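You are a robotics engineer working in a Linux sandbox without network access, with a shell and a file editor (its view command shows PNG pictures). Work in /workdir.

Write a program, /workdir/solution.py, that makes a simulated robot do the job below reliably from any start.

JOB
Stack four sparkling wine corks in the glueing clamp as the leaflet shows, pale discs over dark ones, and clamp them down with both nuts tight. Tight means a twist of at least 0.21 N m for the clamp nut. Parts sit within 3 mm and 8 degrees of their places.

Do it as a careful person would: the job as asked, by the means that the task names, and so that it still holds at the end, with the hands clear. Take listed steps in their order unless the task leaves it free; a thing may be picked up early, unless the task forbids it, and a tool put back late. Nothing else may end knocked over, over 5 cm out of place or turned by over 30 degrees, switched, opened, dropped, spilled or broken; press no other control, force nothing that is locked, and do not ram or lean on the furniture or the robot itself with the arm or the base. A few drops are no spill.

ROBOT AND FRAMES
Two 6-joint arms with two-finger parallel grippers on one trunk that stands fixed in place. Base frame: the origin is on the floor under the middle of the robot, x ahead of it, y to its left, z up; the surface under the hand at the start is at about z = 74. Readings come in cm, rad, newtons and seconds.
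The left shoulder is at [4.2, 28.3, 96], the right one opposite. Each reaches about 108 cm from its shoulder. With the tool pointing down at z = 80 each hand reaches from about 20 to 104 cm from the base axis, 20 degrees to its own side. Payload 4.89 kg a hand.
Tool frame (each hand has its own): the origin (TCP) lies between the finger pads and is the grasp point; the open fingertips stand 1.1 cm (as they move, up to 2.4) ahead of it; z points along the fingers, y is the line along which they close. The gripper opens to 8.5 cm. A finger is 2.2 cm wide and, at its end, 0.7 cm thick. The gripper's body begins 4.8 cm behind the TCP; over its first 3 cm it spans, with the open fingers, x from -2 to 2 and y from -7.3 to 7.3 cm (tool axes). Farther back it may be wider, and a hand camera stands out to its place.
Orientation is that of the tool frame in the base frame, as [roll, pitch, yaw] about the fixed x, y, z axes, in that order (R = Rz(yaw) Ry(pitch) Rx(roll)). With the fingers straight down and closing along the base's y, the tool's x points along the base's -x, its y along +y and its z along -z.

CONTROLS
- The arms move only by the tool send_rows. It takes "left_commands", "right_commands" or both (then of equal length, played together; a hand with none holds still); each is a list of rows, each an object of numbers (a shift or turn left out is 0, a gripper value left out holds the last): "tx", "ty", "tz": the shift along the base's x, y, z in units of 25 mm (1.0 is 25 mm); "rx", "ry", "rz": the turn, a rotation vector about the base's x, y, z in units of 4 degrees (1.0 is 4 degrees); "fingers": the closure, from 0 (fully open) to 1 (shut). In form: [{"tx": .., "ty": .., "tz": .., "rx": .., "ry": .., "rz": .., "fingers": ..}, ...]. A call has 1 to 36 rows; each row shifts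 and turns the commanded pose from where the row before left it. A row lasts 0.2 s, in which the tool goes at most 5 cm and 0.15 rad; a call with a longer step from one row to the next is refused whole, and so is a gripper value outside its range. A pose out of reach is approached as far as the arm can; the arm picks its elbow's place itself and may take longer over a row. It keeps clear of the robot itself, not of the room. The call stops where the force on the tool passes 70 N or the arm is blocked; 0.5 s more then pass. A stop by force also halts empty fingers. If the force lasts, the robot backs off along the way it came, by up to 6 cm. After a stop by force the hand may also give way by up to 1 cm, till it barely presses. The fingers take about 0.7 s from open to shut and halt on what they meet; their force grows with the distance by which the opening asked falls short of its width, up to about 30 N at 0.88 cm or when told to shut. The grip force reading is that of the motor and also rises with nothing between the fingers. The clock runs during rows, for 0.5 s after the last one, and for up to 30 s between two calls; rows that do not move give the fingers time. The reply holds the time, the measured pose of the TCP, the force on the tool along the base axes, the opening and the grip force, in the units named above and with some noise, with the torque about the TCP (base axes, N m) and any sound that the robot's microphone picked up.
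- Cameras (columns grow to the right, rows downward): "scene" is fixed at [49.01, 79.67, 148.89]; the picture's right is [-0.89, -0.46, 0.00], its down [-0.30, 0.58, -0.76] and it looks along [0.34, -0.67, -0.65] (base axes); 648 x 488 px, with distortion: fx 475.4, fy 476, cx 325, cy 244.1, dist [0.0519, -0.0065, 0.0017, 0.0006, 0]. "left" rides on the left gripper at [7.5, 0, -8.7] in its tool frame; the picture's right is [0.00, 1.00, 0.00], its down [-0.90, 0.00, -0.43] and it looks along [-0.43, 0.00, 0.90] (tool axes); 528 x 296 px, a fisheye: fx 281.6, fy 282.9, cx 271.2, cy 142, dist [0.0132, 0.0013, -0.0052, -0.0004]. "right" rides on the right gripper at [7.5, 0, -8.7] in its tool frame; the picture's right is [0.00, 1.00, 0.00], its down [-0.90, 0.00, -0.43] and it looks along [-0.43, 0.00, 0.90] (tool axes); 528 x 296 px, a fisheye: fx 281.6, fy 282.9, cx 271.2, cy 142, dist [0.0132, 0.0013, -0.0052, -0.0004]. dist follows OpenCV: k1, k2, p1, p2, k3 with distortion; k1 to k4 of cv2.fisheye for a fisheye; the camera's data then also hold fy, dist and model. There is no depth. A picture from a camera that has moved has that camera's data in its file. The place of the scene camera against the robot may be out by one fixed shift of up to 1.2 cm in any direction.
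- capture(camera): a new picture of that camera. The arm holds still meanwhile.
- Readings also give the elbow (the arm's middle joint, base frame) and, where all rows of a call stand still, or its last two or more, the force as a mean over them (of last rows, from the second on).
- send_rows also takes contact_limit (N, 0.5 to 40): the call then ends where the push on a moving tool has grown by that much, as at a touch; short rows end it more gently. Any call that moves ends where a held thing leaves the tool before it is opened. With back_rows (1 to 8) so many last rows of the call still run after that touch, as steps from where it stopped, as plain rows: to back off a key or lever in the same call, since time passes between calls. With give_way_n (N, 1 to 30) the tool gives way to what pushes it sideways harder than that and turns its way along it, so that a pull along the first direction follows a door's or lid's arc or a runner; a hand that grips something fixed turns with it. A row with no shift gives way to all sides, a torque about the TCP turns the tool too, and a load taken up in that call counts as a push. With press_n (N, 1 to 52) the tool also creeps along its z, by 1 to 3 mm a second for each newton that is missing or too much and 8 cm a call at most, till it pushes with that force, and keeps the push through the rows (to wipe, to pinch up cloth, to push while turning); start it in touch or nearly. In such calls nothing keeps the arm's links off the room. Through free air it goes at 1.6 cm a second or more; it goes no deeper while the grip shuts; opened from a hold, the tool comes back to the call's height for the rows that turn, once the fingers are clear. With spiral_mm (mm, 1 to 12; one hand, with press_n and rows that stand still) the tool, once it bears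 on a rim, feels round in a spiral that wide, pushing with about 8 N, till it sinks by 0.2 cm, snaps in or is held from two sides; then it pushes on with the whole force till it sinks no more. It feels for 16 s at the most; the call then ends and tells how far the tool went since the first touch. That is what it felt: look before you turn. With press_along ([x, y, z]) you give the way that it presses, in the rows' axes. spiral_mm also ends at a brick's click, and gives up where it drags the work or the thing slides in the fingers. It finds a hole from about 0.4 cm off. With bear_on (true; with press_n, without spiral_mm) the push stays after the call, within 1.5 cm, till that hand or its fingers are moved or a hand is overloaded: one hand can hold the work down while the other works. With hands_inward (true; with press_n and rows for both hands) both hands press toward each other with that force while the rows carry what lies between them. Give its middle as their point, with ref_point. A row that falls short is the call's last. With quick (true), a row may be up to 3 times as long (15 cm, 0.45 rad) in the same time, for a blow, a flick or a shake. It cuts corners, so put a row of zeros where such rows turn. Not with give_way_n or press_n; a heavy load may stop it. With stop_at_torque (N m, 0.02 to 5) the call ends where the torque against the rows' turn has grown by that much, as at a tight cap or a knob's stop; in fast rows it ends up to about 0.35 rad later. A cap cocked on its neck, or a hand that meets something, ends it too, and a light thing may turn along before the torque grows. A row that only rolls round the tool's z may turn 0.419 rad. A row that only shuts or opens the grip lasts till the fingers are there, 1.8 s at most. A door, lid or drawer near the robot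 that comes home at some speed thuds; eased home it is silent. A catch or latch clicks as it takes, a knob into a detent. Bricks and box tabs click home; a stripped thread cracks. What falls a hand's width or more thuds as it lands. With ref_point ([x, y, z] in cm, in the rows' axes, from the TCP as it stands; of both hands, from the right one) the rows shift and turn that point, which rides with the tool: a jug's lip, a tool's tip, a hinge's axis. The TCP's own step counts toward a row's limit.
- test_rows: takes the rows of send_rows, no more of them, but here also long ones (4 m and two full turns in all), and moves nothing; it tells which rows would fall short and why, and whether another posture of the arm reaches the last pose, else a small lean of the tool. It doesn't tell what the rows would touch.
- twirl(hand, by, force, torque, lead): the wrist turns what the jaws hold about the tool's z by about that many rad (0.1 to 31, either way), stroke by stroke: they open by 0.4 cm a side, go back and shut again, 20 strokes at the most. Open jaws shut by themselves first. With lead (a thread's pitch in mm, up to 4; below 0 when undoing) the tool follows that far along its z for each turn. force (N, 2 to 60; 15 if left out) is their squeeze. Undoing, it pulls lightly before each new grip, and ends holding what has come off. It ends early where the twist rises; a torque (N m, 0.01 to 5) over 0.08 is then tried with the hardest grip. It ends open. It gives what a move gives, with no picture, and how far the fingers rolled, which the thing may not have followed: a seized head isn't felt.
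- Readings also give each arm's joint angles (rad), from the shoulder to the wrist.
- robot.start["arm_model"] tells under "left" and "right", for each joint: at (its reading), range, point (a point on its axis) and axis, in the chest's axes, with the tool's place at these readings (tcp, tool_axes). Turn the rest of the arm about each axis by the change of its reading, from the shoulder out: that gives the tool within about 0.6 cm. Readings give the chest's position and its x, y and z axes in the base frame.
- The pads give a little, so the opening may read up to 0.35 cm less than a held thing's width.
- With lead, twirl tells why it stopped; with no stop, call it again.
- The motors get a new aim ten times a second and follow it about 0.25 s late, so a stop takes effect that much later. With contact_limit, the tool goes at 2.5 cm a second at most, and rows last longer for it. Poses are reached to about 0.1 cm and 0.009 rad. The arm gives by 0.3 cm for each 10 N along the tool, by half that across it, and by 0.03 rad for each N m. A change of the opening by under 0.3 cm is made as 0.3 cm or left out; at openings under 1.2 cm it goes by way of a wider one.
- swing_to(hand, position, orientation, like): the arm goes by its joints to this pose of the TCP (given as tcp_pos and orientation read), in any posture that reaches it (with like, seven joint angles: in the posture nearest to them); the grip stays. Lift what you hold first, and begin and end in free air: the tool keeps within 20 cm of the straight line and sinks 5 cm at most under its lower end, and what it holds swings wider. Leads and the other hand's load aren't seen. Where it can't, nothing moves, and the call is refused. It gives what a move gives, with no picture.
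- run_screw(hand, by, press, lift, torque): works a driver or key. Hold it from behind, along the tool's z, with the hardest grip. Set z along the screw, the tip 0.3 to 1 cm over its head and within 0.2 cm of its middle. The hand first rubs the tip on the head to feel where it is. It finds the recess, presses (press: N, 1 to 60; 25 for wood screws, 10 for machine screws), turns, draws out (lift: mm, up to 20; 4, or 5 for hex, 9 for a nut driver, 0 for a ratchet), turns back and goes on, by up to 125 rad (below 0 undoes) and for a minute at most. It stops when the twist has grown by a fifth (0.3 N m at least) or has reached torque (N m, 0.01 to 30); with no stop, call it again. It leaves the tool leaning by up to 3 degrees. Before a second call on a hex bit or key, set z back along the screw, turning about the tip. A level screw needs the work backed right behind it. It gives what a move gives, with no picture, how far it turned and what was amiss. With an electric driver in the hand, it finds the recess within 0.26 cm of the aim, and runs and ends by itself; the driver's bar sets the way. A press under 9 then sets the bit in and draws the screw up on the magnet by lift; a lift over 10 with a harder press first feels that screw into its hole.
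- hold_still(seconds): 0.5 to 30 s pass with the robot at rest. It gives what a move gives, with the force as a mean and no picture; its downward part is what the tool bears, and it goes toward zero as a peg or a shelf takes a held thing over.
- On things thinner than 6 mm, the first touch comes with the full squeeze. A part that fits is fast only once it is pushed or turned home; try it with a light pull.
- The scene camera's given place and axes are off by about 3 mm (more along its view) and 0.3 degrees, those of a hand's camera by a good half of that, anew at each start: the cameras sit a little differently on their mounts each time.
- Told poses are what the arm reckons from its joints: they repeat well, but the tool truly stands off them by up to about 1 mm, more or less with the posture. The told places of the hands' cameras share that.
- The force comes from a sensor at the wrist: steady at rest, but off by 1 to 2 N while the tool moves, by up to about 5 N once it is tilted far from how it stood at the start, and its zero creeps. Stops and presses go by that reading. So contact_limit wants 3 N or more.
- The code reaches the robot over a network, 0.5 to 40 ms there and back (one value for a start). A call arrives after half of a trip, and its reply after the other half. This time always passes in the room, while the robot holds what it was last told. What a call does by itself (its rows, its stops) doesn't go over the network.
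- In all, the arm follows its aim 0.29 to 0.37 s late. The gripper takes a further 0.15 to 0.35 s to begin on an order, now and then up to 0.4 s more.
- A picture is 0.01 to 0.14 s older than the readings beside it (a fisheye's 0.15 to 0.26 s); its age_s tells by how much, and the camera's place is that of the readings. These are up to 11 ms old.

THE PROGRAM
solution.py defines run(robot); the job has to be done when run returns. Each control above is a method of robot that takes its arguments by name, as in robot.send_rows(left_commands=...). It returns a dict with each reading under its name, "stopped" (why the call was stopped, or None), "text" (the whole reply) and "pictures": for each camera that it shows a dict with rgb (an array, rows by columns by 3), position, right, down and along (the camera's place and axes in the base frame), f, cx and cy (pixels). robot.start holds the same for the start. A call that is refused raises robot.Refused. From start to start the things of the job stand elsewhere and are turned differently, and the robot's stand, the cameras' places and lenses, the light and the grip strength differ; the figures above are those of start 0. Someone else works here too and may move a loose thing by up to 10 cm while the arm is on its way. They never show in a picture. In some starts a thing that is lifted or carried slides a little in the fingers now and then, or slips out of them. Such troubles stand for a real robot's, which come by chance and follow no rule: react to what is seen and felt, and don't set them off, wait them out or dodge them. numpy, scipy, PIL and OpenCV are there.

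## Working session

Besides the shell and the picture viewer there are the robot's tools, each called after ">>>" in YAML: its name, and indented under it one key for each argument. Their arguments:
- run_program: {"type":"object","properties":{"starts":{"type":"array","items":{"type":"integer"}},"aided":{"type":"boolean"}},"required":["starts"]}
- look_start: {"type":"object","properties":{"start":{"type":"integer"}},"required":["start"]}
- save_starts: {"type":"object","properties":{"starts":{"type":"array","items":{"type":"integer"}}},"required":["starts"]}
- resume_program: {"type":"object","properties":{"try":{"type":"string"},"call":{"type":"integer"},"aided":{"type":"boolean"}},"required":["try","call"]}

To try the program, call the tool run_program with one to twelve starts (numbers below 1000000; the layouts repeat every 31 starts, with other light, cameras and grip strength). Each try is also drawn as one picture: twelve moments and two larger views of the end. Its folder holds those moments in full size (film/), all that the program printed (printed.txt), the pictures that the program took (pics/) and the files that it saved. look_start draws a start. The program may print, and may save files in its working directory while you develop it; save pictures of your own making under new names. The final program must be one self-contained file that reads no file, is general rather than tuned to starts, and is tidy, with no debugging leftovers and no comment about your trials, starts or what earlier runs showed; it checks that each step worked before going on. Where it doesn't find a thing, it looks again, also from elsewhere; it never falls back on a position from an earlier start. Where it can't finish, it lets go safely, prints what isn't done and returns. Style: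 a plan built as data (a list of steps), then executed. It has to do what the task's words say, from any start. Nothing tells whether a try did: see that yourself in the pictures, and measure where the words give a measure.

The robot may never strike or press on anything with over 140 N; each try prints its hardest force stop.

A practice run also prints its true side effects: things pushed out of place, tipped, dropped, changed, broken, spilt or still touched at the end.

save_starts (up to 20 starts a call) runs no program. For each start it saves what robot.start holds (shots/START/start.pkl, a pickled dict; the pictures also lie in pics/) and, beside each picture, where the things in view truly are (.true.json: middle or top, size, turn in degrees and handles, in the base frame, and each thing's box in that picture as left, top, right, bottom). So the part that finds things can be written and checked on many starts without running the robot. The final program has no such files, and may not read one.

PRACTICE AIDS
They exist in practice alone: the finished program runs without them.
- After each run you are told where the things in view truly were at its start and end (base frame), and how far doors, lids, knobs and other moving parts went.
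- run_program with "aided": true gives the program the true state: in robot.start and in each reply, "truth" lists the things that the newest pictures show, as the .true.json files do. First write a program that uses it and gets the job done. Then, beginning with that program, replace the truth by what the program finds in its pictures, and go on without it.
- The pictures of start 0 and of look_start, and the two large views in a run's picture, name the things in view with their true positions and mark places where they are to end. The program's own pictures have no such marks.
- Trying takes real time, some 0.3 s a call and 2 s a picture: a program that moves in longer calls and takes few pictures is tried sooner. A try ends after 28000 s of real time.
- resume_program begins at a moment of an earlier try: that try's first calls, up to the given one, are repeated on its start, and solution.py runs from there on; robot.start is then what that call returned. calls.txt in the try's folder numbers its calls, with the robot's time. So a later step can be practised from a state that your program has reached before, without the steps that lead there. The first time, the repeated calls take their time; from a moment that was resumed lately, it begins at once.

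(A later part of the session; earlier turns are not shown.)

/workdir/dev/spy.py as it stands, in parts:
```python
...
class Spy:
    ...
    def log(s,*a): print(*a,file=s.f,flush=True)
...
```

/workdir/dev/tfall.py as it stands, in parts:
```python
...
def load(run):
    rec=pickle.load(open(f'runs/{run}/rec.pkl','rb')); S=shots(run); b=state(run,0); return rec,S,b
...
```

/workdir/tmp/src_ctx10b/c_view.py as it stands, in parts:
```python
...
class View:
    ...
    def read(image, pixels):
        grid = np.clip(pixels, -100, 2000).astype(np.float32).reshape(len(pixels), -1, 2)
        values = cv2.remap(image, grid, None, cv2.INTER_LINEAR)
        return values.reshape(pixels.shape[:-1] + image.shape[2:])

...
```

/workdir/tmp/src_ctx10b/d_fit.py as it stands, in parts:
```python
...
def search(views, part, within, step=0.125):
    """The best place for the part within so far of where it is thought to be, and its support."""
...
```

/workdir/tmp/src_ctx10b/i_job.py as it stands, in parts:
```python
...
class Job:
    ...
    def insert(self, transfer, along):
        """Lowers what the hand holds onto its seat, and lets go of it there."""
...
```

```bash
cd /workdir && cat src/b_tool.py && cat src/f_reach.py
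```

```text
# ---------------------------------------------------------------- the hand

TOOL_LENGTH = 24.2
CAMERA_PLACE = np.array([7.5, 0.0, -8.7])
CAMERA_SIGHT = np.array([-0.43, 0.0, 0.9])
FULL_OPENING = 8.5


@dataclass(eq=False)
class Pose:
    """A place of the TCP. The tool leans about its closing axis, its tips toward yaw."""
    p: np.ndarray
    yaw: float = 0.0
    lean: float = 0.0

    @cached_property
    def axes(self):
        (x, y), (cosine, sine) = heading(self.yaw), heading(self.lean)
        return np.array([[-x * cosine, -y, x * sine], [-y * cosine, x, y * sine], [-sine, 0.0, -cosine]])

    @property
    def wrist(self):
        return self.p - TOOL_LENGTH * self.axes[:, 2]

    def shifted(self, xy=(0.0, 0.0), z=0.0):
        return replace(self, p=self.p + at_height(xy, z))

    def at(self, z):
        return replace(self, p=at_height(self.p[:2], z))

    def toward(self, other, share):
        """A pose on the way to the other, on which the wrist goes straight as seen from above."""
        pose = Pose(self.p + share * (other.p - self.p), self.yaw + share * (other.yaw - self.yaw),
                    self.lean + share * (other.lean - self.lean))
        return pose.shifted((self.wrist + share * (other.wrist - self.wrist) - pose.wrist)[:2])

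    def way_to(self, other, step):
        """The poses up to the other one, at most so far and 7.5 degrees apart."""
        turn = math.hypot(other.yaw - self.yaw, other.lean - self.lean)
        for count in itertools.count(max(1, math.ceil(turn / 7.5))):
            way = [self.toward(other, i / count) for i in range(count + 1)]
            if np.linalg.norm(np.diff([pose.p for pose in way], axis=0), axis=1).max() <= step:
                return way[1:]


def tip_length(opening):
    """How far the fingertips stand ahead of the TCP; they swing on links."""
    link = 5.715
    return 2.4 - link + math.sqrt(link ** 2 - (opening / 2 - 0.6) ** 2)


def hand_boxes(opening):
    """The gripper with its cameras as boxes (x, y and z ranges) in the tool frame."""
    tip, half = tip_length(opening), opening / 2
    boxes = [((-2.0, 2.0), (-3.8, 3.8), (-10.0, -4.8)), ((-3.8, 3.8), (-4.2, 4.2), (-20.0, -10.0)),
             ((-5.7, -3.0), (-2.2, 2.2), (-12.0, -8.3)), ((3.8, 9.8), (-1.8, 1.8), (-12.0, -8.3))]
    for side in (-1, 1):
        for x, y, z in (((-1.1, 1.1), (half, half + 0.75), (tip - 1.0, tip)),
                        ((-1.1, 1.1), (half, half + 1.1), (tip - 4.2, tip - 1.0)),
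                        ((-2.0, 2.0), (max(half - 1.0, 1.0), half + 3.2), (-5.0, tip - 4.2)),
                        ((-1.5, 1.5), (3.0, max(half + 3.2, 5.6 + half / 3)), (-6.4, -4.8)),
                        ((-1.5, 1.5), (3.0, 7.3), (-9.0, -6.4))):
            boxes.append((x, tuple(sorted((side * y[0], side * y[1]))), z))
    return boxes


@lru_cache
def hand_points(opening):
    return box_points(hand_boxes(opening), 0.9)


# For each kind: the width that is gripped, and above the foot the height of the grip and of the fingertips.
GRIP = {"body": (3.0, 2.6, 1.4), "dark disc": (3.0, 0.3, -0.7), "pale disc": (3.0, 0.3, -0.7),
        "pad": (1.45, 2.0, 1.0), "nut": (3.0, 1.1, 0.2), "bar": (3.0, 0.95, 0.2)}
GRIP_PLAY = 1.1
GAUGE_OPENING = 5.5
MOUTH_GAP = 1.4

# How far the fingertips reach below the middle of a fallen part: as a rule, and where it lies against something.
BITES = (1.6, 0.8, 0.3)


def aimed(point, gap, yaw, lean):
    """The pose in which the hand's camera looks straight at this point from so far."""
    return Pose(point - Pose(point, yaw, lean).axes @ (CAMERA_PLACE + gap * CAMERA_SIGHT), yaw, lean)


def pinch(point, lowest, width, yaw, lean):
    """The pose that has this point between the fingers, with the fingertips down to that height.

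    A point that is too low for the middle of leaning fingers comes to lie toward their lower edge.
    """
    (cosine, sine), bite = heading(abs(lean)), point[2] - lowest
    inset = 1.1 if 0.8 * bite >= 1.1 * sine else 0.8 * bite / sine
    place = [math.copysign(1.1 - inset, lean), 0.0, tip_length(width) - (bite - inset * sine) / cosine]
    return Pose(point - Pose(point, yaw, lean).axes @ place, yaw, lean)


def poke(xy, height, yaw, lean=0.0):
    """The pose in which the shut fingers end at this place, with their lower edge if they lean."""
    edge = np.array([1.1 * np.sign(round(lean)), 0.0, tip_length(0.0)])
    return Pose(at_height(xy, height) - Pose(UP, yaw, lean).axes @ edge, yaw, lean)


def grip_width(thing, yaw):
    if thing.tilt:
        return round(2 * np.abs((thing.body()[:, :2] - thing.xy) @ heading(yaw + 90)).max(), 1)
    return GRIP[thing.kind][0]


def grasp(thing, yaw, lean, floor=-np.inf):
    """The pose in which the fingers hold this thing, their tips clear of the floor."""
    _, height, tips = GRIP[thing.kind]
    if thing.tilt:
        height = thing.middle[2] - thing.foot
        tips = max(0.15, height - BITES[0])
    lowest = max(thing.foot + tips, floor + 0.1)
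    return pinch(at_height(thing.xy, thing.foot + height), lowest, grip_width(thing, yaw), yaw, lean)

# ---------------------------------------------------------------- reach and room

WRIST_ASIDE = 13.35
WRIST_LINK = 10.0
LONGEST_SPAN = 80.6
WIDEST_ROLL = 162.0
LINK_RADIUS = 6.0

# The room that is kept beside things and from the end of reach: as a rule, and where nothing else will do.
MARGINS = (0.4, 0.05)


def grown(heights, radius):
    """The heights spread out by about this radius."""
    steps = round(radius / CELL)
    corners = round(0.414 * steps)
    heights = cv2.dilate(heights, np.ones((2 * corners + 1, 2 * corners + 1), np.uint8))
    return cv2.dilate(heights, round_kernel(CELL), iterations=steps - corners)


class Relief:
    """The heights of all that stands on the table, but for the things, cages and studs left out."""

    def __init__(self, bench, without=(), margin=MARGINS[0]):
        self.heights, self.margin = bench.fixed.astype(np.float32), margin
        for slab in bench.slabs.values():
            if slab not in without:
                self.add_slab(slab)
        for xy in bench.pedestals():
            self.add_round(xy, PEDESTAL_RADIUS, PEDESTAL_TOP)
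        for part in bench.parts:
            if part not in without:
                self.add_round(part.xy, max(distance(point, part.xy) for point in part.body()), part.top + 0.2)
        if "base" in bench.slabs and bench.base not in without:
            self.add_clamp(bench, without)

    def add(self, xy, extent, outside, top):
        (x0, x1), (y0, y1) = cells([xy - extent - 1.0, xy + extent + 1.0])
        window = self.heights[x0:x1, y0:y1]
        np.maximum(window, np.where(outside(GRID[x0:x1, y0:y1]) < self.margin, top, TABLE), out=window)

    def add_round(self, xy, radius, top):
        self.add(xy, radius, lambda points: np.linalg.norm(points - xy, axis=-1) - radius, top)

    def add_slab(self, slab):
        extent = math.hypot(*slab.size[:2]) / 2
        if slab.kind == "cork tray":
            self.add(slab.xy, extent, slab.outside, CORK_TRAY_FLOOR)
            self.add(slab.xy, extent, lambda points: np.abs(slab.outside(points) + 0.5) - 0.5, slab.top)
        else:
            self.add(slab.xy, extent, slab.outside, slab.top)

    def add_clamp(self, bench, without):
        for along, stack in zip(CAGES, bench.stacks):
            if along not in without:
                for sign in itertools.product((-1, 1), repeat=2):
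                    self.add_round(bench.base.point(*(np.multiply(sign, PIN_OFFSET) + [along, 0])), 0.2, PIN_TOP + 0.2)
                for kind in stack:
                    self.add_round(bench.base.point(along), GRIP[kind][0] / 2, SEAT[kind] + HEIGHT[kind])
        for along in STUDS:
            if along not in without:
                self.add_round(bench.base.point(along), 1.5 if bench.bar_on else 0.4, STUD_TOP + 0.3)
        if bench.bar_on:
            self.add_slab(seated(bench.base, "bar", 0.0))

    def add_arm(self, arm, pose):
        for point in (*arm.links(pose), pose.p, (pose.p + pose.wrist) / 2, pose.p + pose.axes @ CAMERA_PLACE):
            self.add_round(point[:2], LINK_RADIUS, TALL)
        return self

    @cached_property
    def wide(self):
        """The heights with room to spare, for travelling."""
        return grown(self.heights, 1.0) + 0.8

    @cached_property
    def widest(self):
        """The heights that the middles of the arm's links must stay above."""
        return grown(self.heights, LINK_RADIUS) + LINK_RADIUS

    def under(self, pose, shape, travelling=False):
        """The room under a shape that rides on the tool."""
        return height_above(self.wide if travelling else self.heights, pose.p + shape @ pose.axes.T)


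def height_above(heights, points):
    return float((points[:, 2] - heights[cells(points)]).min())


@dataclass(eq=False)
class Arm:
    """The geometry of an arm; its wrist lies aside of its plane, toward the robot's middle."""
    shoulder: np.ndarray

    def facing(self, wrist):
        offset = wrist[:2] - self.shoulder[:2]
        return bearing(offset) + np.sign(self.shoulder[1]) * math.degrees(math.asin(WRIST_ASIDE / math.hypot(*offset)))

    def links(self, pose):
        """Points in the wrist's three joints and in the forearm."""
        wrist = pose.wrist
        (x, y), (a, b, c) = heading(self.facing(wrist)), pose.axes[:, 2]
        second = wrist - WRIST_LINK * unit(np.array([-c * x, -c * y, a * x + b * y]))
        first = second + np.sign(self.shoulder[1]) * WRIST_ASIDE * np.array([-y, x, 0.0])
        return np.array([wrist, second, first, *(first + share * (self.shoulder - first) for share in (0.1, 0.2))])

    def roll(self, pose):
        """About how far the wrist is rolled from its middle position."""
        return wrap(pose.yaw - self.facing(pose.wrist))

    def unwound(self, pose):
        """The same pose, its yaw counted as the wrist has to roll to it."""
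        return replace(pose, yaw=self.facing(pose.wrist) + self.roll(pose))

    def slack(self, pose):
        """How much longer the arm could stretch in this pose; below zero where it is out of reach."""
        wrist, second, first = self.links(pose)[:3]
        roll = math.degrees(math.acos(np.clip((second - wrist) @ pose.axes[:, 0] / WRIST_LINK, -1.0, 1.0)))
        return LONGEST_SPAN - float(np.linalg.norm(first - self.shoulder)) if roll < WIDEST_ROLL else -99.0

    def ease(self, pose, relief, travelling=False):
        """How far the arm stays within its reach, and its links clear of things."""
        leeway = 0.6 if travelling else MARGINS[0] - relief.margin
        return min(self.slack(pose) + leeway, height_above(relief.widest, self.links(pose)))

    def room(self, pose, relief, shape, travelling=False):
        """The same with this shape on its tool."""
        ease = self.ease(pose, relief, travelling)
        return ease if ease < -1.0 else min(ease, relief.under(pose, shape, travelling))

    def drawn_in(self, pose, slack):
        """The pose, taken toward the shoulder if it has less slack than this."""
        by = np.clip(slack - self.slack(pose), 0.0, slack + 4.0)
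        return pose.shifted(by * unit(self.shoulder[:2] - pose.wrist[:2]))

    def route(self, start, goal, relief, shape):
        """The corners of a clear and low way from one pose to the other. Near a cramped one, less room will do."""
        def passable(pose, near):
            return self.ease(pose, relief, True) >= least_ease and (relief.under(pose, shape, True) >= 0.0 or any(
                distance(pose.p, end.p) < near[end] and relief.under(pose, shape) >= tight[end] for end in near))

        start, goal = self.unwound(start), self.unwound(goal)
        least_ease = min(0.0, *(self.ease(end, relief, True) - 0.05 for end in (start, goal)))
        tight = {end: min(0.0, relief.under(end, shape) - 0.05) for end in (start, goal)}
        cramped = {end: 2.5 for end in tight if relief.under(end, shape, True) < 0.0}
        detours = sorted(itertools.product((-1, 0, 2, 4.5, 7, 10, 14), (-0.4, 2, 4, 7, 14)), key=sum)
        for near, (rise, slack) in itertools.product((cramped, *(dict.fromkeys(tight, r) for r in (2.5, 15))), detours):
            ends = [pose if rise < 0 else pose.at(max(start.p[2], goal.p[2]) + rise) for pose in (start, goal)]
            corners = [start, *(self.drawn_in(pose, slack) for pose in ends), goal]
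            legs = list(zip(corners, corners[1:]))
            if all(passable(pose, near) for a, b in legs for pose in a.way_to(b, 1.5)):
                return [b for a, b in legs if np.linalg.norm(b.p - a.p) > 0.01] or [goal]
        raise Trouble("there is no clear way for the hand")
```

```bash
cd /workdir && cat > dev/tins2.py <<'EOF'
"""spiral displacement along/across the tool heading, by kind and lean"""
import sys,re,glob,numpy as np,collections
rows=[]
for pre in sys.argv[1:]:
  for f in sorted(glob.glob(f'/workdir/runs/{pre}*/log.txt')):
    L=open(f).read().split('\n'); step=''
    for i,l in enumerate(L):
        if l.startswith('STEP'): step=l[5:].split(' call')[0]
        m=re.search(r'#(\d+) t\S+ (\w) feel<insert.*?\[(.*?)\] y(\S+) l(\S+) F\[(.*?)\]',l)
        if m:
            p=np.array(eval(m[3])); nxt=L[i+1:i+4]; w=next((x for x in nxt if 'work_in' in x),None); q=np.array(eval(re.search(r'\[(.*?)\] y',w.split('spiral_mm')[1])[1])) if w else None
            tr=next((x[8:] for x in L[i+1:i+24] if x.startswith(('TROUBLE','STEP'))),''); tr=tr if any(k in tr for k in('go in','fallen','turned','height')) else ''
            kind=next(k for k in('body','dark','pale','pad','bar','nut') if k in step.replace('on the pads',''))
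            rows.append((f.split('/')[-2],int(m[1]),kind.replace('dark','disc').replace('pale','disc'),m[2],round(float(m[5])),float(m[4]),p,q,tr,eval(m[6])))
T=collections.defaultdict(list)
for r in rows: T[r[2],r[4]].append(r)
for k in sorted(T):
    rs=T[k]; d=[]
    for r in rs:
        if r[7] is not None:
            h=np.array([np.cos(np.radians(r[5])),np.sin(np.radians(r[5]))]); e=(r[7]-r[6])
            d.append([e[:2]@h, h[0]*e[1]-h[1]*e[0], e[2]])
    d=np.array(d).reshape(-1,3)
    print(k,'n',len(rs),'spiral',len(d),'miss',sum(bool(r[8]) for r in rs),*( ['mean',np.round(d.mean(0),2),'sd',np.round(d.std(0),2)] if len(d) else []))
EOF
python3 dev/tins2.py 034 042 029 030 032 027
```

```text
('bar', -41) n 1 spiral 1 miss 0 mean [ 0.01  0.08 -2.37] sd [0. 0. 0.]
('bar', -34) n 1 spiral 0 miss 0
('bar', -20) n 1 spiral 0 miss 0
('bar', -10) n 3 spiral 0 miss 0
('bar', 0) n 34 spiral 9 miss 0 mean [-0.14  0.02 -2.41] sd [0.08 0.09 0.17]
('bar', 10) n 7 spiral 6 miss 0 mean [-0.25  0.   -2.45] sd [0.09 0.06 0.02]
('bar', 20) n 3 spiral 3 miss 0 mean [-0.3  -0.01 -2.45] sd [0.07 0.02 0.01]
('bar', 27) n 1 spiral 1 miss 0 mean [-0.35  0.01 -2.51] sd [0. 0. 0.]
('bar', 34) n 1 spiral 1 miss 0 mean [-0.27 -0.03 -2.46] sd [0. 0. 0.]
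('bar', 41) n 2 spiral 2 miss 0 mean [-0.31  0.   -2.48] sd [0.06 0.02 0.01]
('body', -20) n 1 spiral 1 miss 0 mean [ 0.01  0.03 -3.61] sd [0. 0. 0.]
('body', -10) n 5 spiral 2 miss 0 mean [ 0.01  0.06 -5.24] sd [0.01 0.07 0.01]
('body', 0) n 231 spiral 97 miss 0 mean [-0.01  0.02 -3.98] sd [0.04 0.09 1.5 ]
('body', 10) n 13 spiral 8 miss 0 mean [-0.12 -0.03 -5.06] sd [0.13 0.09 0.79]
('body', 20) n 10 spiral 6 miss 0 mean [-0.04 -0.1  -4.  ] sd [0.05 0.05 1.83]
('disc', -20) n 9 spiral 2 miss 0 mean [ 0.01  0.05 -0.91] sd [0.03 0.01 0.18]
('disc', -10) n 25 spiral 7 miss 0 mean [ 0.04 -0.08 -1.13] sd [0.03 0.03 0.3 ]
('disc', 0) n 223 spiral 66 miss 0 mean [-0.01  0.   -0.79] sd [0.05 0.08 0.35]
('disc', 10) n 149 spiral 38 miss 0 mean [-0.07 -0.   -1.15] sd [0.11 0.08 0.32]
('disc', 20) n 61 spiral 44 miss 2 mean [-0.21 -0.01 -1.47] sd [0.14 0.07 0.39]
('disc', 26) n 1 spiral 1 miss 0 mean [-0.1  -0.01 -1.44] sd [0. 0. 0.]
('disc', 27) n 13 spiral 10 miss 0 mean [-0.07 -0.06 -1.32] sd [0.09 0.06 0.31]
('nut', -20) n 2 spiral 0 miss 0
('nut', 0) n 65 spiral 16 miss 0 mean [-0.11  0.01 -0.52] sd [0.14 0.1  0.11]
('nut', 10) n 13 spiral 3 miss 0 mean [-0.05 -0.05 -0.45] sd [0.11 0.1  0.02]
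('nut', 20) n 17 spiral 7 miss 0 mean [-0.17 -0.07 -0.51] sd [0.1  0.08 0.09]
('nut', 21) n 1 spiral 1 miss 0 mean [-0.41  0.05 -0.46] sd [0. 0. 0.]
('nut', 27) n 2 spiral 2 miss 0 mean [-0.39 -0.02 -0.63] sd [0.2  0.01 0.05]
('nut', 41) n 5 spiral 4 miss 0 mean [-0.23 -0.01 -0.47] sd [0.13 0.08 0.11]
('pad', -27) n 4 spiral 0 miss 0
('pad', -20) n 8 spiral 1 miss 0 mean [ 0.15 -0.15 -0.6 ] sd [0. 0. 0.]
('pad', -10) n 4 spiral 1 miss 1 mean [ 0.29  0.06 -0.48] sd [0. 0. 0.]
('pad', 0) n 93 spiral 9 miss 0 mean [ 0.08 -0.03 -0.66] sd [0.14 0.14 0.16]
('pad', 10) n 45 spiral 2 miss 0 mean [-0.01  0.14 -0.53] sd [0.07 0.06 0.02]
('pad', 20) n 37 spiral 2 miss 0 mean [-0.13 -0.03 -0.73] sd [0.25 0.08 0.11]
('pad', 27) n 16 spiral 2 miss 0 mean [-0.12  0.1  -0.66] sd [0.05 0.03 0.08]
('pad', 28) n 1 spiral 1 miss 0 mean [ 0.15 -0.11 -0.63] sd [0. 0. 0.]
('pad', 34) n 17 spiral 10 miss 2 mean [-0.36 -0.02 -0.72] sd [0.33 0.11 0.21]
('pad', 41) n 2 spiral 1 miss 0 mean [-0.1   0.07 -0.73] sd [0. 0. 0.]
('pad', 44) n 2 spiral 1 miss 0 mean [-0.73  0.05 -0.82] sd [0. 0. 0.]
```

```bash
cd /workdir && cat dev/spy.py dev/wrap.py | head -90; ls runs/042_start117 shots/5 shots/5/pics; sed -n 150,175p runs/042_start117/log.txt | cut -c1-220
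```

```text
import pickle as _pickle, sys as _sys, time as _time
np.set_printoptions(precision=2,suppress=True,linewidth=200)
class Spy:
    """dev only: logs every call and keeps the pictures."""
    def __init__(s,robot):
        s.r=robot; s.start=robot.start; s.Refused=robot.Refused; s.last=robot.start; s.shots=[]; s.n=0
        s.f=open('log.txt','w'); s.truth=robot.start.get('truth'); s.hands={}
    def log(s,*a): print(*a,file=s.f,flush=True)
    def save(s): _pickle.dump(s.shots,open('shots.pkl','wb'))
    def who(s):
        f=_sys._getframe(2); names=[]
        while f and len(names)<4:
            n=f.f_code.co_name
            if n not in('call','send','<listcomp>','<genexpr>','<lambda>','run','_run','execute','<module>'): names.append(n)
            if n in('run','_run'): break
            f=f.f_back
        return '<'.join(names)
    def __getattr__(s,name):
        def call(**k):
            s.n+=1; who=s.who()
            try: r=getattr(s.r,name)(**k)
            except s.Refused as e: s.log(f'  #{s.n} {name} REFUSED {e}'); raise
            if r.get('truth'): s.truth=r['truth']
            if name=='capture':
                c=k['camera']; p=dict(r['pictures'][c]); p.update(name=who,cam=c,truth=r.get('truth'),n=s.n)
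                if c!='scene':
                    p.update(tcp=np.array(s.last[c+'_tcp_pos']),R=Rotation.from_euler('xyz',s.last[c+'_orientation']).as_matrix(),w=s.last[c+'_grip_width'])
                    if c in s.hands: p.update(load=list(s.hands[c].load),err=np.array(s.hands[c].mount_error))
                s.shots.append(p); s.log(f'  #{s.n} shot {len(s.shots)-1} {c} {who}')
            else:
                s.last=r
                for h in('left','right'):
                    if h+'_commands' in k or k.get('hand')==h:
                        R=Rotation.from_euler('xyz',r[h+'_orientation']).as_matrix(); yaw=wrap(bearing(R[:,1])-90)
                        lean=bearing([-R[2,2],R[:2,2]@heading(yaw)])
                        x=' '.join(f'{a}={b}' for a,b in k.items() if 'commands' not in a and a!='hand')
                        s.log(f"  #{s.n} t{r['clock']} {h[0]} {who} {len(k.get(h+'_commands',[]))}r {x} {r[h+'_tcp_pos']} y{yaw:.1f} l{lean:.1f} F{r[h+'_contact_force']} g{r[h+'_gripper_force']} w{r[h+'_grip_width']}"+(f" STOP {r['stopped'][:60]}" if r['stopped'] else '')+(f" rolled {r.get('fingers rolled')}" if name=='twirl' else ''))
            return r
        return call


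_run=run; STATES={}
def note(*a): SPY.log('NOTE',*[round(float(x),2) if isinstance(x,(float,np.floating)) else x for x in a])
def _hook(robot):
    global SPY
    SPY=Spy(robot); init=Job.__init__; perf=perform
    def __init__(s,r): init(s,r); SPY.hands={h.side:h for h in s.hands}; SPY.job=s
    Job.__init__=__init__
    def perform_(job,step,troubles):
        SPY.log('STEP',step.words,'call',SPY.n)
        b=job.bench; thing=lambda t:dict(vars(t))
        STATES[SPY.n]=dict(step=step.words,slabs=[thing(t) for t in b.slabs.values()],parts=[thing(t) for t in b.parts],stacks=copy.deepcopy(b.stacks),bar_on=b.bar_on,nuts_on=list(b.nuts_on),rim=b.rim,fixed=b.fixed,err=[h.mount_error for h in job.hands])
        return perf(job,step,troubles)
    globals()['perform']=perform_
    ti=Trouble.__init__
    def tinit(s,*a): Exception.__init__(s,*a); SPY.log('TROUBLE',*a)
    Trouble.__init__=tinit
    return SPY
def run(robot):
    spy=_hook(robot)
    try: _run(spy)
    finally: spy.save(); _pickle.dump(STATES,open('states.pkl','wb')); print('calls',spy.n,'clock',spy.last['clock'],'shots',len(spy.shots))
runs/042_start117:
calls.txt
film
film.png
log.txt
pics
printed.txt
shots.pkl
solution.py
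states.pkl

shots/5:
pics
start.pkl

shots/5/pics:
000_left.json
000_left.png
000_left.true.json
000_right.json
000_right.png
000_right.true.json
000_scene.json
000_scene.png
000_scene.true.json
  #122 shot 35 left look<slab_seen<slab_below<hover
NOTE slab base 2 1.0 [88.65  7.01] 84.66 [-0.09 -0.15]
  #123 t274.7 l feel<insert<install<perform 18r contact_limit=6.0 [87.96, -0.67, 79.58] y-95.5 l19.7 F[1.9, 1.6, 1.0] g24.5 w3.08
  #124 t276.0 l grip<release<insert<install 1r  [87.99, -0.79, 79.45] y-95.5 l19.7 F[0.0, -0.3, -0.5] g0.0 w4.16
  #125 t277.5 l move<rise<insert<install 4r  [88.0, -0.77, 86.69] y-95.5 l19.8 F[0.0, 0.1, -0.9] g0.0 w4.16
STEP put a dark disc into cage 1 call 125
  #126 t282.4 l move<travel<go<take 19r  [80.02, -18.97, 83.69] y-9.9 l20.2 F[0.9, 0.0, -2.6] g0.1 w4.16
  #127 shot 36 left look<part_below<take<fetch
NOTE part dark disc 0.76 1.0 0.87 [-0.08  0.08]
  #128 t285.9 l feel<take<fetch<install 14r contact_limit=6.0 [80.04, -18.95, 77.7] y-9.9 l20.2 F[0.7, -0.1, -1.3] g0.1 w4.16
  #129 t288.1 l grip<hold<take<fetch 1r  [80.04, -19.04, 77.69] y-9.9 l19.9 F[0.4, 0.2, -1.8] g25.1 w3.04
  #130 t289.5 l move<take<fetch<install 4r  [79.9, -18.9, 83.67] y-10.4 l19.8 F[-0.1, 0.0, -2.5] g24.5 w3.04
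  #131 t294.5 l move<travel<go<hover 21r  [89.52, 15.02, 84.45] y84.8 l20.2 F[-0.1, 0.3, -0.6] g24.4 w3.04
  #132 shot 37 left look<slab_seen<slab_below<hover
NOTE slab base 2 1.0 [88.61  7.41] 84.58 [-0.14  0.25]
  #133 t296.5 l feel<insert<install<perform 9r contact_limit=6.0 [89.34, 15.18, 82.92] y84.8 l20.2 F[0.0, 0.0, -0.9] g24.4 w3.04 STOP stopped in row 7 (left hand): the force on the tool changed 
  #134 t302.3 l work_in<insert<install<perform 3r press_n=8.0 press_along=[0.0, 0.0, -1.0] spiral_mm=3.5 [89.41, 14.96, 81.18] y85.3 l20.0 F[0.3, -0.2, 0.2] g25.1 w3.04 STOP stopped in row 3 (left hand): it sank and bear
  #135 t303.6 l grip<release<insert<install 1r  [89.41, 14.96, 81.19] y85.3 l20.0 F[0.3, 0.3, -0.9] g0.3 w4.12
  #136 t304.9 l move<rise<insert<install 3r  [89.44, 14.99, 84.79] y85.4 l20.2 F[0.5, 0.3, -1.3] g0.1 w4.12
STEP put a dark disc into cage 2 call 136
  #137 t311.6 l move<travel<go<take 28r  [77.58, -23.64, 83.63] y-60.2 l19.7 F[0.7, 0.5, -0.2] g0.0 w4.12
  #138 shot 38 left look<part_below<take<fetch
NOTE part dark disc 0.81 1.0 0.83 [-0.06  0.16]
  #139 t315.1 l feel<take<fetch<install 14r contact_limit=6.0 [77.53, -23.47, 77.62] y-60.0 l19.8 F[0.6, 0.5, -0.1] g0.1 w4.12
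  #140 t316.6 l grip<hold<take<fetch 1r  [77.53, -23.47, 77.63] y-60.0 l19.8 F[0.7, 0.7, -0.1] g24.9 w3.08
  #141 t318.1 l move<take<fetch<install 4r  [77.5, -23.47, 83.72] y-59.6 l20.3 F[0.3, 0.2, -1.3] g24.7 w3.08
```

```bash
cd /workdir && cat src/a_head.py | sed -n 1,250p
```

```text
"""Stack four sparkling wine corks in the glueing clamp and clamp them down.

Lengths are in cm and angles in degrees, all in the robot's base frame.
"""
import contextlib
import copy
import itertools
import math
from dataclasses import dataclass, replace
from functools import cached_property, lru_cache, partial

import cv2
import numpy as np
from scipy import ndimage, optimize
from scipy.spatial.transform import Rotation

# ---------------------------------------------------------------- the things

TABLE = 74.0
UP = np.array([0.0, 0.0, 1.0])

# Length, width and height of the flat things.
SLAB_SIZE = {"base": (30.0, 8.0, 1.0), "bar": (29.2, 3.0, 1.2),
             "cork tray": (19.0, 18.0, 1.5), "disc tray": (23.2, 12.6, 1.0)}
CORK_TRAY_FLOOR = TABLE + 0.4
PEDESTAL_TOP = TABLE + 1.8
PEDESTAL_RADIUS = 0.75

# The clamp: places along its base, and heights.
CAGES = (-8.4, -2.8, 2.8, 8.4)
STUDS = (-12.8, 12.8)
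PLACES = {**dict.fromkeys(("body", "dark disc", "pale disc", "pad"), CAGES[::-1]), "bar": (0.0,), "nut": STUDS[::-1]}
PIN_OFFSET = (1.56, 0.98)
CAGE_WIDTH = 2.5
PIN_TOP = TABLE + 7.2
STUD_TOP = TABLE + 11.0
SEAT = {"body": TABLE + 1.4, "dark disc": TABLE + 5.0, "pale disc": TABLE + 5.6, "pad": TABLE + 6.2,
        "bar": TABLE + 8.6, "nut": TABLE + 9.8}
NUT_START = SEAT["nut"] + 0.62

# The round parts, each made of pieces with a radius, a foot and a top; the widest comes first.
RADIUS = 1.5
HOLE_RADIUS = 0.43
SHINY = ("pad", "nut")
PIECES = {"body": [(RADIUS, 0.0, 3.6)], "dark disc": [(RADIUS, 0.0, 0.6)], "pale disc": [(RADIUS, 0.0, 0.6)],
          "pad": [(RADIUS, 0.0, 0.9), (0.7, 0.9, 2.4)], "nut": [(RADIUS, 0.45, 1.4), (0.9, 0.0, 0.45)]}
HEIGHT = {kind: max(top for _, _, top in pieces) for kind, pieces in PIECES.items()}
FACE = {kind: pieces[0][2] for kind, pieces in PIECES.items()}
WAIST = {kind: sum(pieces[0][1:]) / 2 for kind, pieces in PIECES.items()}

# A rim is a radius, a height and the way that its face looks.
RIMS = {kind: [(RADIUS, pieces[0][2], 1), (RADIUS, pieces[0][1], -1)] for kind, pieces in PIECES.items()}
RIMS["pad"].append((PIECES["pad"][1][0], HEIGHT["pad"], 1))
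RIMS["nut"] += [(PIECES["nut"][1][0], 0.0, -1), (HOLE_RADIUS, HEIGHT["nut"], 1), (HOLE_RADIUS, 0.0, -1)]

# After a turn of so much, end over end, a part is as it was.
PERIOD = {kind: 180 * len(pieces) for kind, pieces in PIECES.items()}

# The tilts at which a fallen part comes to rest: leaning on something, on its side, or upside down.
REST_TILTS = {"body": (20, 60, 90), "dark disc": (20, 38, 56), "pale disc": (20, 38, 56), "pad": (22, 118, 180),
              "nut": (22, 90, 180)}


class Trouble(Exception):
    """A step that did not work out."""


def heading(degrees):
    """The level unit vector that points this way."""
    return np.array([math.cos(math.radians(degrees)), math.sin(math.radians(degrees))])


def bearing(vector):
    return math.degrees(math.atan2(vector[1], vector[0]))


def wrap(degrees, period=360.0):
    return (degrees + period / 2) % period - period / 2


def at_height(xy, z):
    xy = np.asarray(xy, float)
    return np.concatenate([xy, np.broadcast_to(z, xy.shape[:-1])[..., None]], -1)


def distance(a, b):
    return float(np.linalg.norm(np.asarray(a)[:2] - np.asarray(b)[:2]))


def unit(vectors):
    return vectors / (np.linalg.norm(vectors, axis=-1, keepdims=True) + 1e-12)


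def circle(radius, count):
    angle = np.arange(count) * 2 * math.pi / count
    return radius * np.stack([np.cos(angle), np.sin(angle)], -1)


def square(half, step):
    """The points of a square grid round the origin."""
    line = step * np.arange(-round(half / step), round(half / step) + 1)
    return np.stack(np.meshgrid(line, line, indexing="ij"), -1)


def box_points(boxes, spacing):
    """Points that fill these boxes (each given by its x, y and z ranges), their faces included."""
    grids = [np.meshgrid(*(np.linspace(low, high, 1 + math.ceil((high - low) / spacing)) for low, high in box))
             for box in boxes]
    return np.concatenate([np.stack(grid, -1).reshape(-1, 3) for grid in grids])


@dataclass(eq=False)
class Slab:
    """A rectangular thing that lies flat."""
    kind: str
    xy: np.ndarray
    yaw: float
    foot: float = TABLE
    tilt = 0.0
    has_yaw = True

    @property
    def size(self):
        return SLAB_SIZE[self.kind]

    @property
    def top(self):
        return self.foot + self.size[2]

    def point(self, along, across=0.0):
        along, across = np.asarray(along)[..., None], np.asarray(across)[..., None]
        return self.xy + along * heading(self.yaw) + across * heading(self.yaw + 90)

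    def local(self, xy):
        offset = np.asarray(xy) - self.xy
        return offset @ heading(self.yaw), offset @ heading(self.yaw + 90)

    def outside(self, xy):
        """How far these points lie outside the outline; below zero within it."""
        along, across = self.local(xy)
        return np.maximum(np.abs(along) - self.size[0] / 2, np.abs(across) - self.size[1] / 2)

    def moved(self, change):
        return replace(self, xy=self.xy + change[:2], yaw=self.yaw + change[2])

    def way_to(self, other, count):
        change = np.array([*(other.xy - self.xy), other.yaw - self.yaw])
        return [self.moved(change * share) for share in np.linspace(0.0, 1.0, count)]

    def body(self):
        """Points all over its faces."""
        local = box_points([[(-size / 2, size / 2) for size in self.size]], 0.6)
        return at_height(self.point(local[:, 0], local[:, 1]), local[:, 2] + (self.foot + self.top) / 2)

    def edges(self, eye):
        """Points on the outline as it is seen from there, and the edge's direction at each."""
        points, directions = [], []
        for side in range(4):
            out, run = heading(self.yaw + 90 * side), heading(self.yaw + 90 * side + 90)
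            middle, half = self.xy + out * self.size[side % 2] / 2, self.size[1 - side % 2] / 2 - 0.4
            line = middle + np.linspace(-half, half, 36 if side % 2 else 16)[:, None] * run
            points.append(at_height(line, self.foot if (eye[:2] - middle) @ out > 0 else self.top))
            directions.append(np.broadcast_to(at_height(run, 0.0), points[-1].shape))
        return np.concatenate(points), np.concatenate(directions)


@dataclass(eq=False)
class Part:
    """A round part: the point that it stands over, and how far and which way its axis is tipped."""
    kind: str
    p: np.ndarray
    tilt: float = 0.0
    yaw: float = 0.0

    @property
    def xy(self):
        return self.p[:2]

    @property
    def foot(self):
        return self.p[2]

    @property
    def top(self):
        return self.body()[:, 2].max()

    @property
    def has_yaw(self):
        return self.tilt % 180 != 0

    @cached_property
    def axis(self):
        cosine, sine = heading(self.tilt)
        return at_height(sine * heading(self.yaw), cosine)

    @cached_property
    def middle(self):
        """The middle of its widest piece."""
        (cosine, sine), waist = heading(self.tilt), WAIST[self.kind]
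        return self.p + UP * max(radius * sine - (height - waist) * cosine for radius, height, _ in RIMS[self.kind])

    def on_axis(self, height):
        return self.middle + np.multiply.outer(height - WAIST[self.kind], self.axis)

    def moved(self, change):
        return replace(self, p=self.p + at_height(change[:2], 0.0), yaw=self.yaw + sum(change[2:]))

    def spokes(self, count):
        """Unit vectors all round its axis."""
        level = at_height(heading(self.yaw + 90), 0.0)
        return circle(1.0, count) @ np.array([level, np.cross(self.axis, level)])

    def body(self):
        """Points round its rims."""
        return np.concatenate([self.on_axis(height) + radius * self.spokes(16)
                               for radius, height, _ in RIMS[self.kind]])

    def edges(self, eye):
        """Points on the outlines that can be seen from there, and the outline's direction at each."""
        points, directions = [], []
        for radius, height, face in RIMS[self.kind]:
            out = self.spokes(round(32 * radius))
            sight = unit(eye - self.on_axis(height))
            shown = out[(face * self.axis @ sight > 0) | (out @ sight > 0.1)]
            points.append(self.on_axis(height) + radius * shown)
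            directions.append(np.cross(self.axis, shown))
        if self.tilt:
            aside = unit(np.cross(self.axis, eye - self.middle))
            for (radius, low, high), side in itertools.product(PIECES[self.kind], (-1, 1)):
                points.append(self.on_axis(np.arange(low + 0.1, high, 0.2)) + side * radius * aside)
                directions.append(np.broadcast_to(side * self.axis, points[-1].shape))
        points, directions = np.concatenate(points), np.concatenate(directions)
        shown = ~self.hides(points, eye)
        return points[shown], directions[shown]

    def hides(self, points, eye):
        """Which of these points lie behind its widest piece."""
        share = (self.middle - points) @ self.axis / ((eye - points) @ self.axis + 1e-9)
        crossing = points + share[:, None] * (eye - points)
        return (share > 0) & (np.linalg.norm(crossing - self.middle, axis=-1) < RADIUS - 0.05)


def seated(base, kind, along):
    """A thing of this kind as it sits in the clamp; a nut as it sits at the start of its thread."""
    if kind == "bar":
        return replace(base, kind=kind, foot=SEAT[kind])
    return Part(kind, at_height(base.point(along), NUT_START if kind == "nut" else SEAT[kind]))
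```

```bash
cd /workdir && cat src/c_view.py src/d_fit.py
```

```text
# ---------------------------------------------------------------- pictures

TABLE_TINT = np.array([0.85, 0.99, 1.16])


class View:
    """A picture from a hand's fisheye camera. The mount error (shift, turn) is in the camera's axes."""

    def __init__(self, picture, in_the_way, mount_error):
        self.picture = picture
        self.focus = np.array([picture["f"], picture["fy"]])
        self.centre = np.array([picture["cx"], picture["cy"]]) - 0.5
        left, _, right = np.linalg.svd([picture["right"], picture["down"], picture["along"]])
        self.told_axes = left @ right
        self.mount(mount_error)
        self.rgb = self.balanced(np.asarray(picture["rgb"], np.float32))
        tone = cv2.GaussianBlur(np.sqrt(self.rgb + 10.0), (0, 0), 0.8)
        self.slopes = [cv2.Sobel(tone, cv2.CV_32F, 1 - i, i, scale=1 / 8) for i in (0, 1)]
        self.clear = self.past(in_the_way)

    def mount(self, error):
        self.mount_error = error
        self.origin = np.asarray(self.picture["position"], float) + error[:3] @ self.told_axes
        self.axes = Rotation.from_rotvec(error[3:]).as_matrix() @ self.told_axes

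    @staticmethod
    def balanced(rgb):
        """Takes the colour cast out, going by the blue table; what is overexposed stays white."""
        pixels = rgb[::4, ::4].reshape(-1, 3)
        table = pixels[(pixels[:, 2] > 1.15 * pixels[:, 0]) & (pixels[:, 2] > 90) & (pixels[:, 2] < 245)]
        if len(table) < 200:
            return rgb
        gain = np.sqrt(TABLE_TINT / np.median(table / table.mean(1, keepdims=True), 0))
        return np.minimum(rgb * np.float32(gain / gain.min()), 255.0)

    def past(self, bodies):
        """The pixels that look past these bodies, each given by points."""
        clear = np.zeros(self.rgb.shape[:2], np.uint8)
        clear[2:-2, 2:-2] = 1
        for points in bodies:
            cv2.fillConvexPoly(clear, cv2.convexHull(np.round(self.project(points)).astype(np.int32)), 0)
        return cv2.erode(clear, np.ones((9, 9), np.uint8), borderValue=1).astype(np.float32)

    def project(self, points):
        local = (np.asarray(points, float) - self.origin) @ self.axes.T
        k1, k2, k3, k4 = self.picture["dist"]
        radius = np.hypot(local[..., 0], local[..., 1]) + 1e-9
        angle = np.arctan2(radius, local[..., 2])
        squared = angle * angle
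        bent = angle * (1.0 + squared * (k1 + squared * (k2 + squared * (k3 + squared * k4))))
        return local[..., :2] * (bent / radius)[..., None] * self.focus + self.centre

    @staticmethod
    def read(image, pixels):
        grid = np.clip(pixels, -100, 2000).astype(np.float32).reshape(len(pixels), -1, 2)
        values = cv2.remap(image, grid, None, cv2.INTER_LINEAR)
        return values.reshape(pixels.shape[:-1] + image.shape[2:])

    def colours(self, points):
        """The colours at these points, and whether the camera has a clear sight of them."""
        pixels = self.project(points)
        return self.read(self.rgb, pixels), self.read(self.clear, pixels) > 0.99

    def detail(self, points):
        """Pixels to a square cm of a level surface at these points."""
        offset = self.origin - points
        return self.focus[0] ** 2 * np.abs(offset[..., 2]) / np.linalg.norm(offset, axis=-1) ** 3

    def normals(self, points, directions):
        """The directions across these edges in the picture; outward where they run anticlockwise."""
        run = unit(self.project(points + 0.05 * directions) - self.project(points))
        return np.stack([-run[..., 1], run[..., 0]], -1)

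    def slope(self, pixels, normals):
        """How fast the colour changes at these pixels along the normals."""
        return sum(self.read(self.slopes[i], pixels) * normals[..., i, None] for i in (0, 1))


def tints(colour):
    """Warmth (red over blue), greenness and brightness of colours."""
    red, green, blue = np.moveaxis(colour, -1, 0)
    total = red + green + blue + 20.0
    return (red - blue) / total, (2 * green - red - blue) / total, total / 3


def ramp(value, low, high):
    return np.clip((value - low) / (high - low), 0.0, 1.0)


# ---------------------------------------------------------------- fitting shapes to edges

# The change of colour from a thing to the table round it: at its upper edges, and at its foot.
CONTRAST = {"base": ([0.0, -1.0, 1.0], [0.3, 0.6, 0.1]), "bar": ([-0.7, 0.0, 0.7], [-0.7, 0.0, 0.7])}


def support(view, thing, shifts):
    """For each shift of the thing, how well its edges show in the picture, from 0 to 1."""
    points, directions = thing.edges(view.origin)
    normals = view.normals(points, directions)
    pixels = view.project(points + at_height(shifts, 0.0)[:, None])
    across = np.linalg.norm(view.slope(pixels, normals), axis=-1)
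    along = np.linalg.norm(view.slope(pixels, normals[:, ::-1] * [1, -1]), axis=-1)
    strength = np.maximum(across - 1.5 * along, 0.0)
    clear = view.read(view.clear, pixels) > 0.99
    return (clear * strength / (strength + 0.15)).sum(1) / np.maximum(clear.sum(1), 0.7 * len(points))


def trace(view, thing, reach, bloom):
    """Finds the thing's edges within so many pixels: their pixels, normals and weights.

    Blur and glare make all edges lie outward by some pixels, the bloom.
    """
    points, directions = thing.edges(view.origin)
    normals = view.normals(points, directions)
    steps = bloom + np.arange(-reach, reach + 0.1, 0.25)
    pixels = view.project(points)[:, None] + steps[:, None] * normals[:, None]
    slope = view.slope(pixels, normals[:, None])
    if thing.kind in CONTRAST:
        strength = (slope * np.where(points[:, None, 2:] > thing.foot, *CONTRAST[thing.kind])).sum(-1)
    else:
        strength = np.linalg.norm(slope, axis=-1)
    best, rows = strength.argmax(1), np.arange(len(points))
    peak = strength[rows, best]
    crest = np.maximum(strength - 0.7 * peak[:, None], 0.0) * (np.abs(steps - steps[best, None]) <= 1.5)
    found = (crest[..., None] * pixels).sum(1) / (crest.sum(1)[:, None] + 1e-9)
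    clear = view.read(view.clear, pixels).min(1) > 0.99
    weights = ramp(peak, 0.06, 0.25) * clear * (best > 0) * (best < len(steps) - 1)
    return points, found, normals, weights, clear


def gaps(view, thing, traced, change):
    """How many pixels the traced edges lie off those of the thing, were it shifted and turned so."""
    points, found, normals = traced[:3]
    offset, (cosine, sine) = points[:, :2] - thing.xy, heading(change[2] * thing.has_yaw)
    moved = at_height(thing.xy + change[:2] + offset @ [[cosine, sine], [-sine, cosine]], points[:, 2])
    return ((view.project(moved) - found) * normals).sum(-1)


def adjust(views, things, reaches, leeway, mount_error=None):
    """Moves the things onto their edges in the views, and with a mount error to begin with, fits that too.

    Returns the things, the share of their visible edges that agree in the worst view, and the mount error.
    """
    count = len(things)
    spread = np.concatenate([np.tile([leeway, leeway, 3 * leeway], count), [0.5], [0.15] * 3, [0.003] * 3])
    extra = [0.0] if mount_error is None else [0.0, *mount_error]
    for reach in reaches:
        traces = [(view, i, trace(view, things[i], reach, extra[0])) for view in views for i in range(count)]

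        def misfits(change):
            for view in views if mount_error is not None else ():
                view.mount(change[-6:])
            return [gaps(view, things[i], traced, change[3 * i:3 * i + 3]) + change[3 * count]
                    for view, i, traced in traces]

        weights, clear = (np.concatenate([traced[i] for _, _, traced in traces]) for i in (3, 4))
        shown_in = np.concatenate([[views.index(view)] * len(traced[0]) for view, _, traced in traces])
        change = optimize.least_squares(
            lambda x: np.concatenate([np.concatenate(misfits(x)) * weights, 0.3 * x / spread[:len(x)]]),
            np.concatenate([np.zeros(3 * count), extra]), loss="soft_l1", f_scale=0.4, x_scale="jac",
            ftol=1e-4, max_nfev=20).x
        agreeing = (np.abs(np.concatenate(misfits(change))) < 1.0) & (weights > 0.3)
        share = (np.bincount(shown_in, agreeing) / np.maximum(np.bincount(shown_in, clear), 20)).min()
        things = [thing.moved(change[3 * i:3 * i + 3]) for i, thing in enumerate(things)]
        extra = change[3 * count:]
    return things, share, extra[1:]


def fit(views, thing, reaches, leeway=3.0):
    """The thing moved onto its edges in the views, and the share of them that agree."""
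    things, share, _ = adjust(views, [thing], reaches, leeway)
    return things[0], share


def search(views, part, within, step=0.125):
    """The best place for the part within so far of where it is thought to be, and its support."""
    shifts = square(within, step)
    scores, weight = np.zeros(shifts.shape[:2]), 1e-9
    for view in views:
        score = support(view, part, shifts.reshape(-1, 2)).reshape(scores.shape)
        if len(views) > 1:
            score = 0.2 * score + 0.8 * ndimage.maximum_filter(score, 3)
        scores, weight = scores + view.detail(part.p) * score, weight + view.detail(part.p)
    best = np.unravel_index(scores.argmax(), scores.shape)
    return part.moved(shifts[best]), float(scores[best] / weight)
```

```bash
cd /workdir && python3 -c "
import json
t=json.load(open('shots/5/pics/000_scene.true.json'))
print(type(t)); 
for x in (t if isinstance(t,list) else t['things'])[:20]: print(x)
" | cut -c1-260; grep -c "base move" runs/034*/log.txt runs/042*/log.txt | tr '\n' ' '
```

```text
<class 'dict'>
{'name': 'clamp base', 'centre': [81.9, 12.0, 79.5], 'size': [30.0, 8.0, 11.0], 'yaw': 78.0, 'tilt': 0, 'foot_top_z': [74.0, 85.0], 'box': [236, 200, 341, 321]}
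{'name': 'cork body', 'centre': [85.5, 42.4, 76.2], 'size': [3.0, 3.0, 3.6], 'yaw': -108.0, 'tilt': 0, 'foot_top_z': [74.4, 78.0], 'box': [205, 353, 225, 380]}
{'name': 'dark cork disc', 'centre': [88.4, -10.2, 76.1], 'size': [3.0, 3.0, 0.6], 'yaw': -87.0, 'tilt': 0, 'foot_top_z': [75.8, 76.4], 'box': [290, 201, 303, 210]}
{'name': 'pale cork disc', 'centre': [82.0, -10.5, 76.1], 'size': [3.0, 3.0, 0.6], 'yaw': -87.0, 'tilt': 0, 'foot_top_z': [75.8, 76.4], 'box': [316, 205, 329, 214]}
{'name': 'press pad', 'centre': [69.7, -20.4, 75.2], 'size': [3.0, 3.0, 2.4], 'yaw': 107.0, 'tilt': 0, 'foot_top_z': [74.0, 76.4], 'box': [376, 193, 389, 205]}
{'name': 'cork body', 'centre': [87.8, 49.2, 76.2], 'size': [3.0, 3.0, 3.6], 'yaw': -108.0, 'tilt': 0, 'foot_top_z': [74.4, 78.0], 'box': [175, 379, 196, 408]}
{'name': 'dark cork disc', 'centre': [88.6, -15.8, 76.1], 'size': [3.0, 3.0, 0.6], 'yaw': -87.0, 'tilt': 0, 'foot_top_z': [75.8, 76.4], 'box': [297, 189, 309, 197]}
{'name': 'pale cork disc', 'centre': [82.3, -16.1, 76.1], 'size': [3.0, 3.0, 0.6], 'yaw': -87.0, 'tilt': 0, 'foot_top_z': [75.8, 76.4], 'box': [322, 193, 335, 201]}
{'name': 'press pad', 'centre': [92.7, 8.7, 75.2], 'size': [3.0, 3.0, 2.4], 'yaw': -146.0, 'tilt': 0, 'foot_top_z': [74.0, 76.4], 'box': [243, 245, 258, 260]}
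{'name': 'cork body', 'centre': [79.0, 44.5, 76.2], 'size': [3.0, 3.0, 3.6], 'yaw': -108.0, 'tilt': 0, 'foot_top_z': [74.4, 78.0], 'box': [235, 370, 255, 398]}
{'name': 'dark cork disc', 'centre': [88.9, -21.4, 76.1], 'size': [3.0, 3.0, 0.6], 'yaw': -87.0, 'tilt': 0, 'foot_top_z': [75.8, 76.4], 'box': [303, 178, 315, 186]}
{'name': 'pale cork disc', 'centre': [82.5, -21.7, 76.1], 'size': [3.0, 3.0, 0.6], 'yaw': -87.0, 'tilt': 0, 'foot_top_z': [75.8, 76.4], 'box': [327, 181, 339, 189]}
{'name': 'press pad', 'centre': [99.5, -15.6, 75.2], 'size': [3.0, 3.0, 2.4], 'yaw': 177.0, 'tilt': 0, 'foot_top_z': [74.0, 76.4], 'box': [255, 185, 268, 197]}
{'name': 'cork body', 'centre': [81.3, 51.4, 76.2], 'size': [3.0, 3.0, 3.6], 'yaw': -108.0, 'tilt': 0, 'foot_top_z': [74.4, 78.0], 'box': [205, 398, 227, 427]}
{'name': 'dark cork disc', 'centre': [89.2, -27.0, 76.1], 'size': [3.0, 3.0, 0.6], 'yaw': -87.0, 'tilt': 0, 'foot_top_z': [75.8, 76.4], 'box': [308, 167, 320, 175]}
{'name': 'pale cork disc', 'centre': [82.8, -27.3, 76.1], 'size': [3.0, 3.0, 0.6], 'yaw': -87.0, 'tilt': 0, 'foot_top_z': [75.8, 76.4], 'box': [332, 170, 344, 178]}
runs/034_start100/log.txt:1 runs/034_start101/log.txt:0 runs/034_start102/log.txt:1 runs/034_start103/log.txt:1 runs/034_start104/log.txt:0 runs/034_start105/log.txt:0 runs/034_start106/log.txt:0 runs/034_start107/log.txt:0 runs/034_start108/log.txt:0 runs/034_start109/log.txt:1 runs/034_start110/log.txt:0 runs/034_start111/log.txt:1 runs/042_start1022/log.txt:1 runs/042_start1046/log.txt:2 runs/042_start1047/log.txt:1 runs/042_start1054/log.txt:0 runs/042_start1058/log.txt:0 runs/042_start1071/log.txt:0 runs/042_start1072/log.txt:1 runs/042_start1078/log.txt:2 runs/042_start1082/log.txt:1 runs/042_start1085/log.txt:0 runs/042_start115/log.txt:0 runs/042_start117/log.txt:1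 
```

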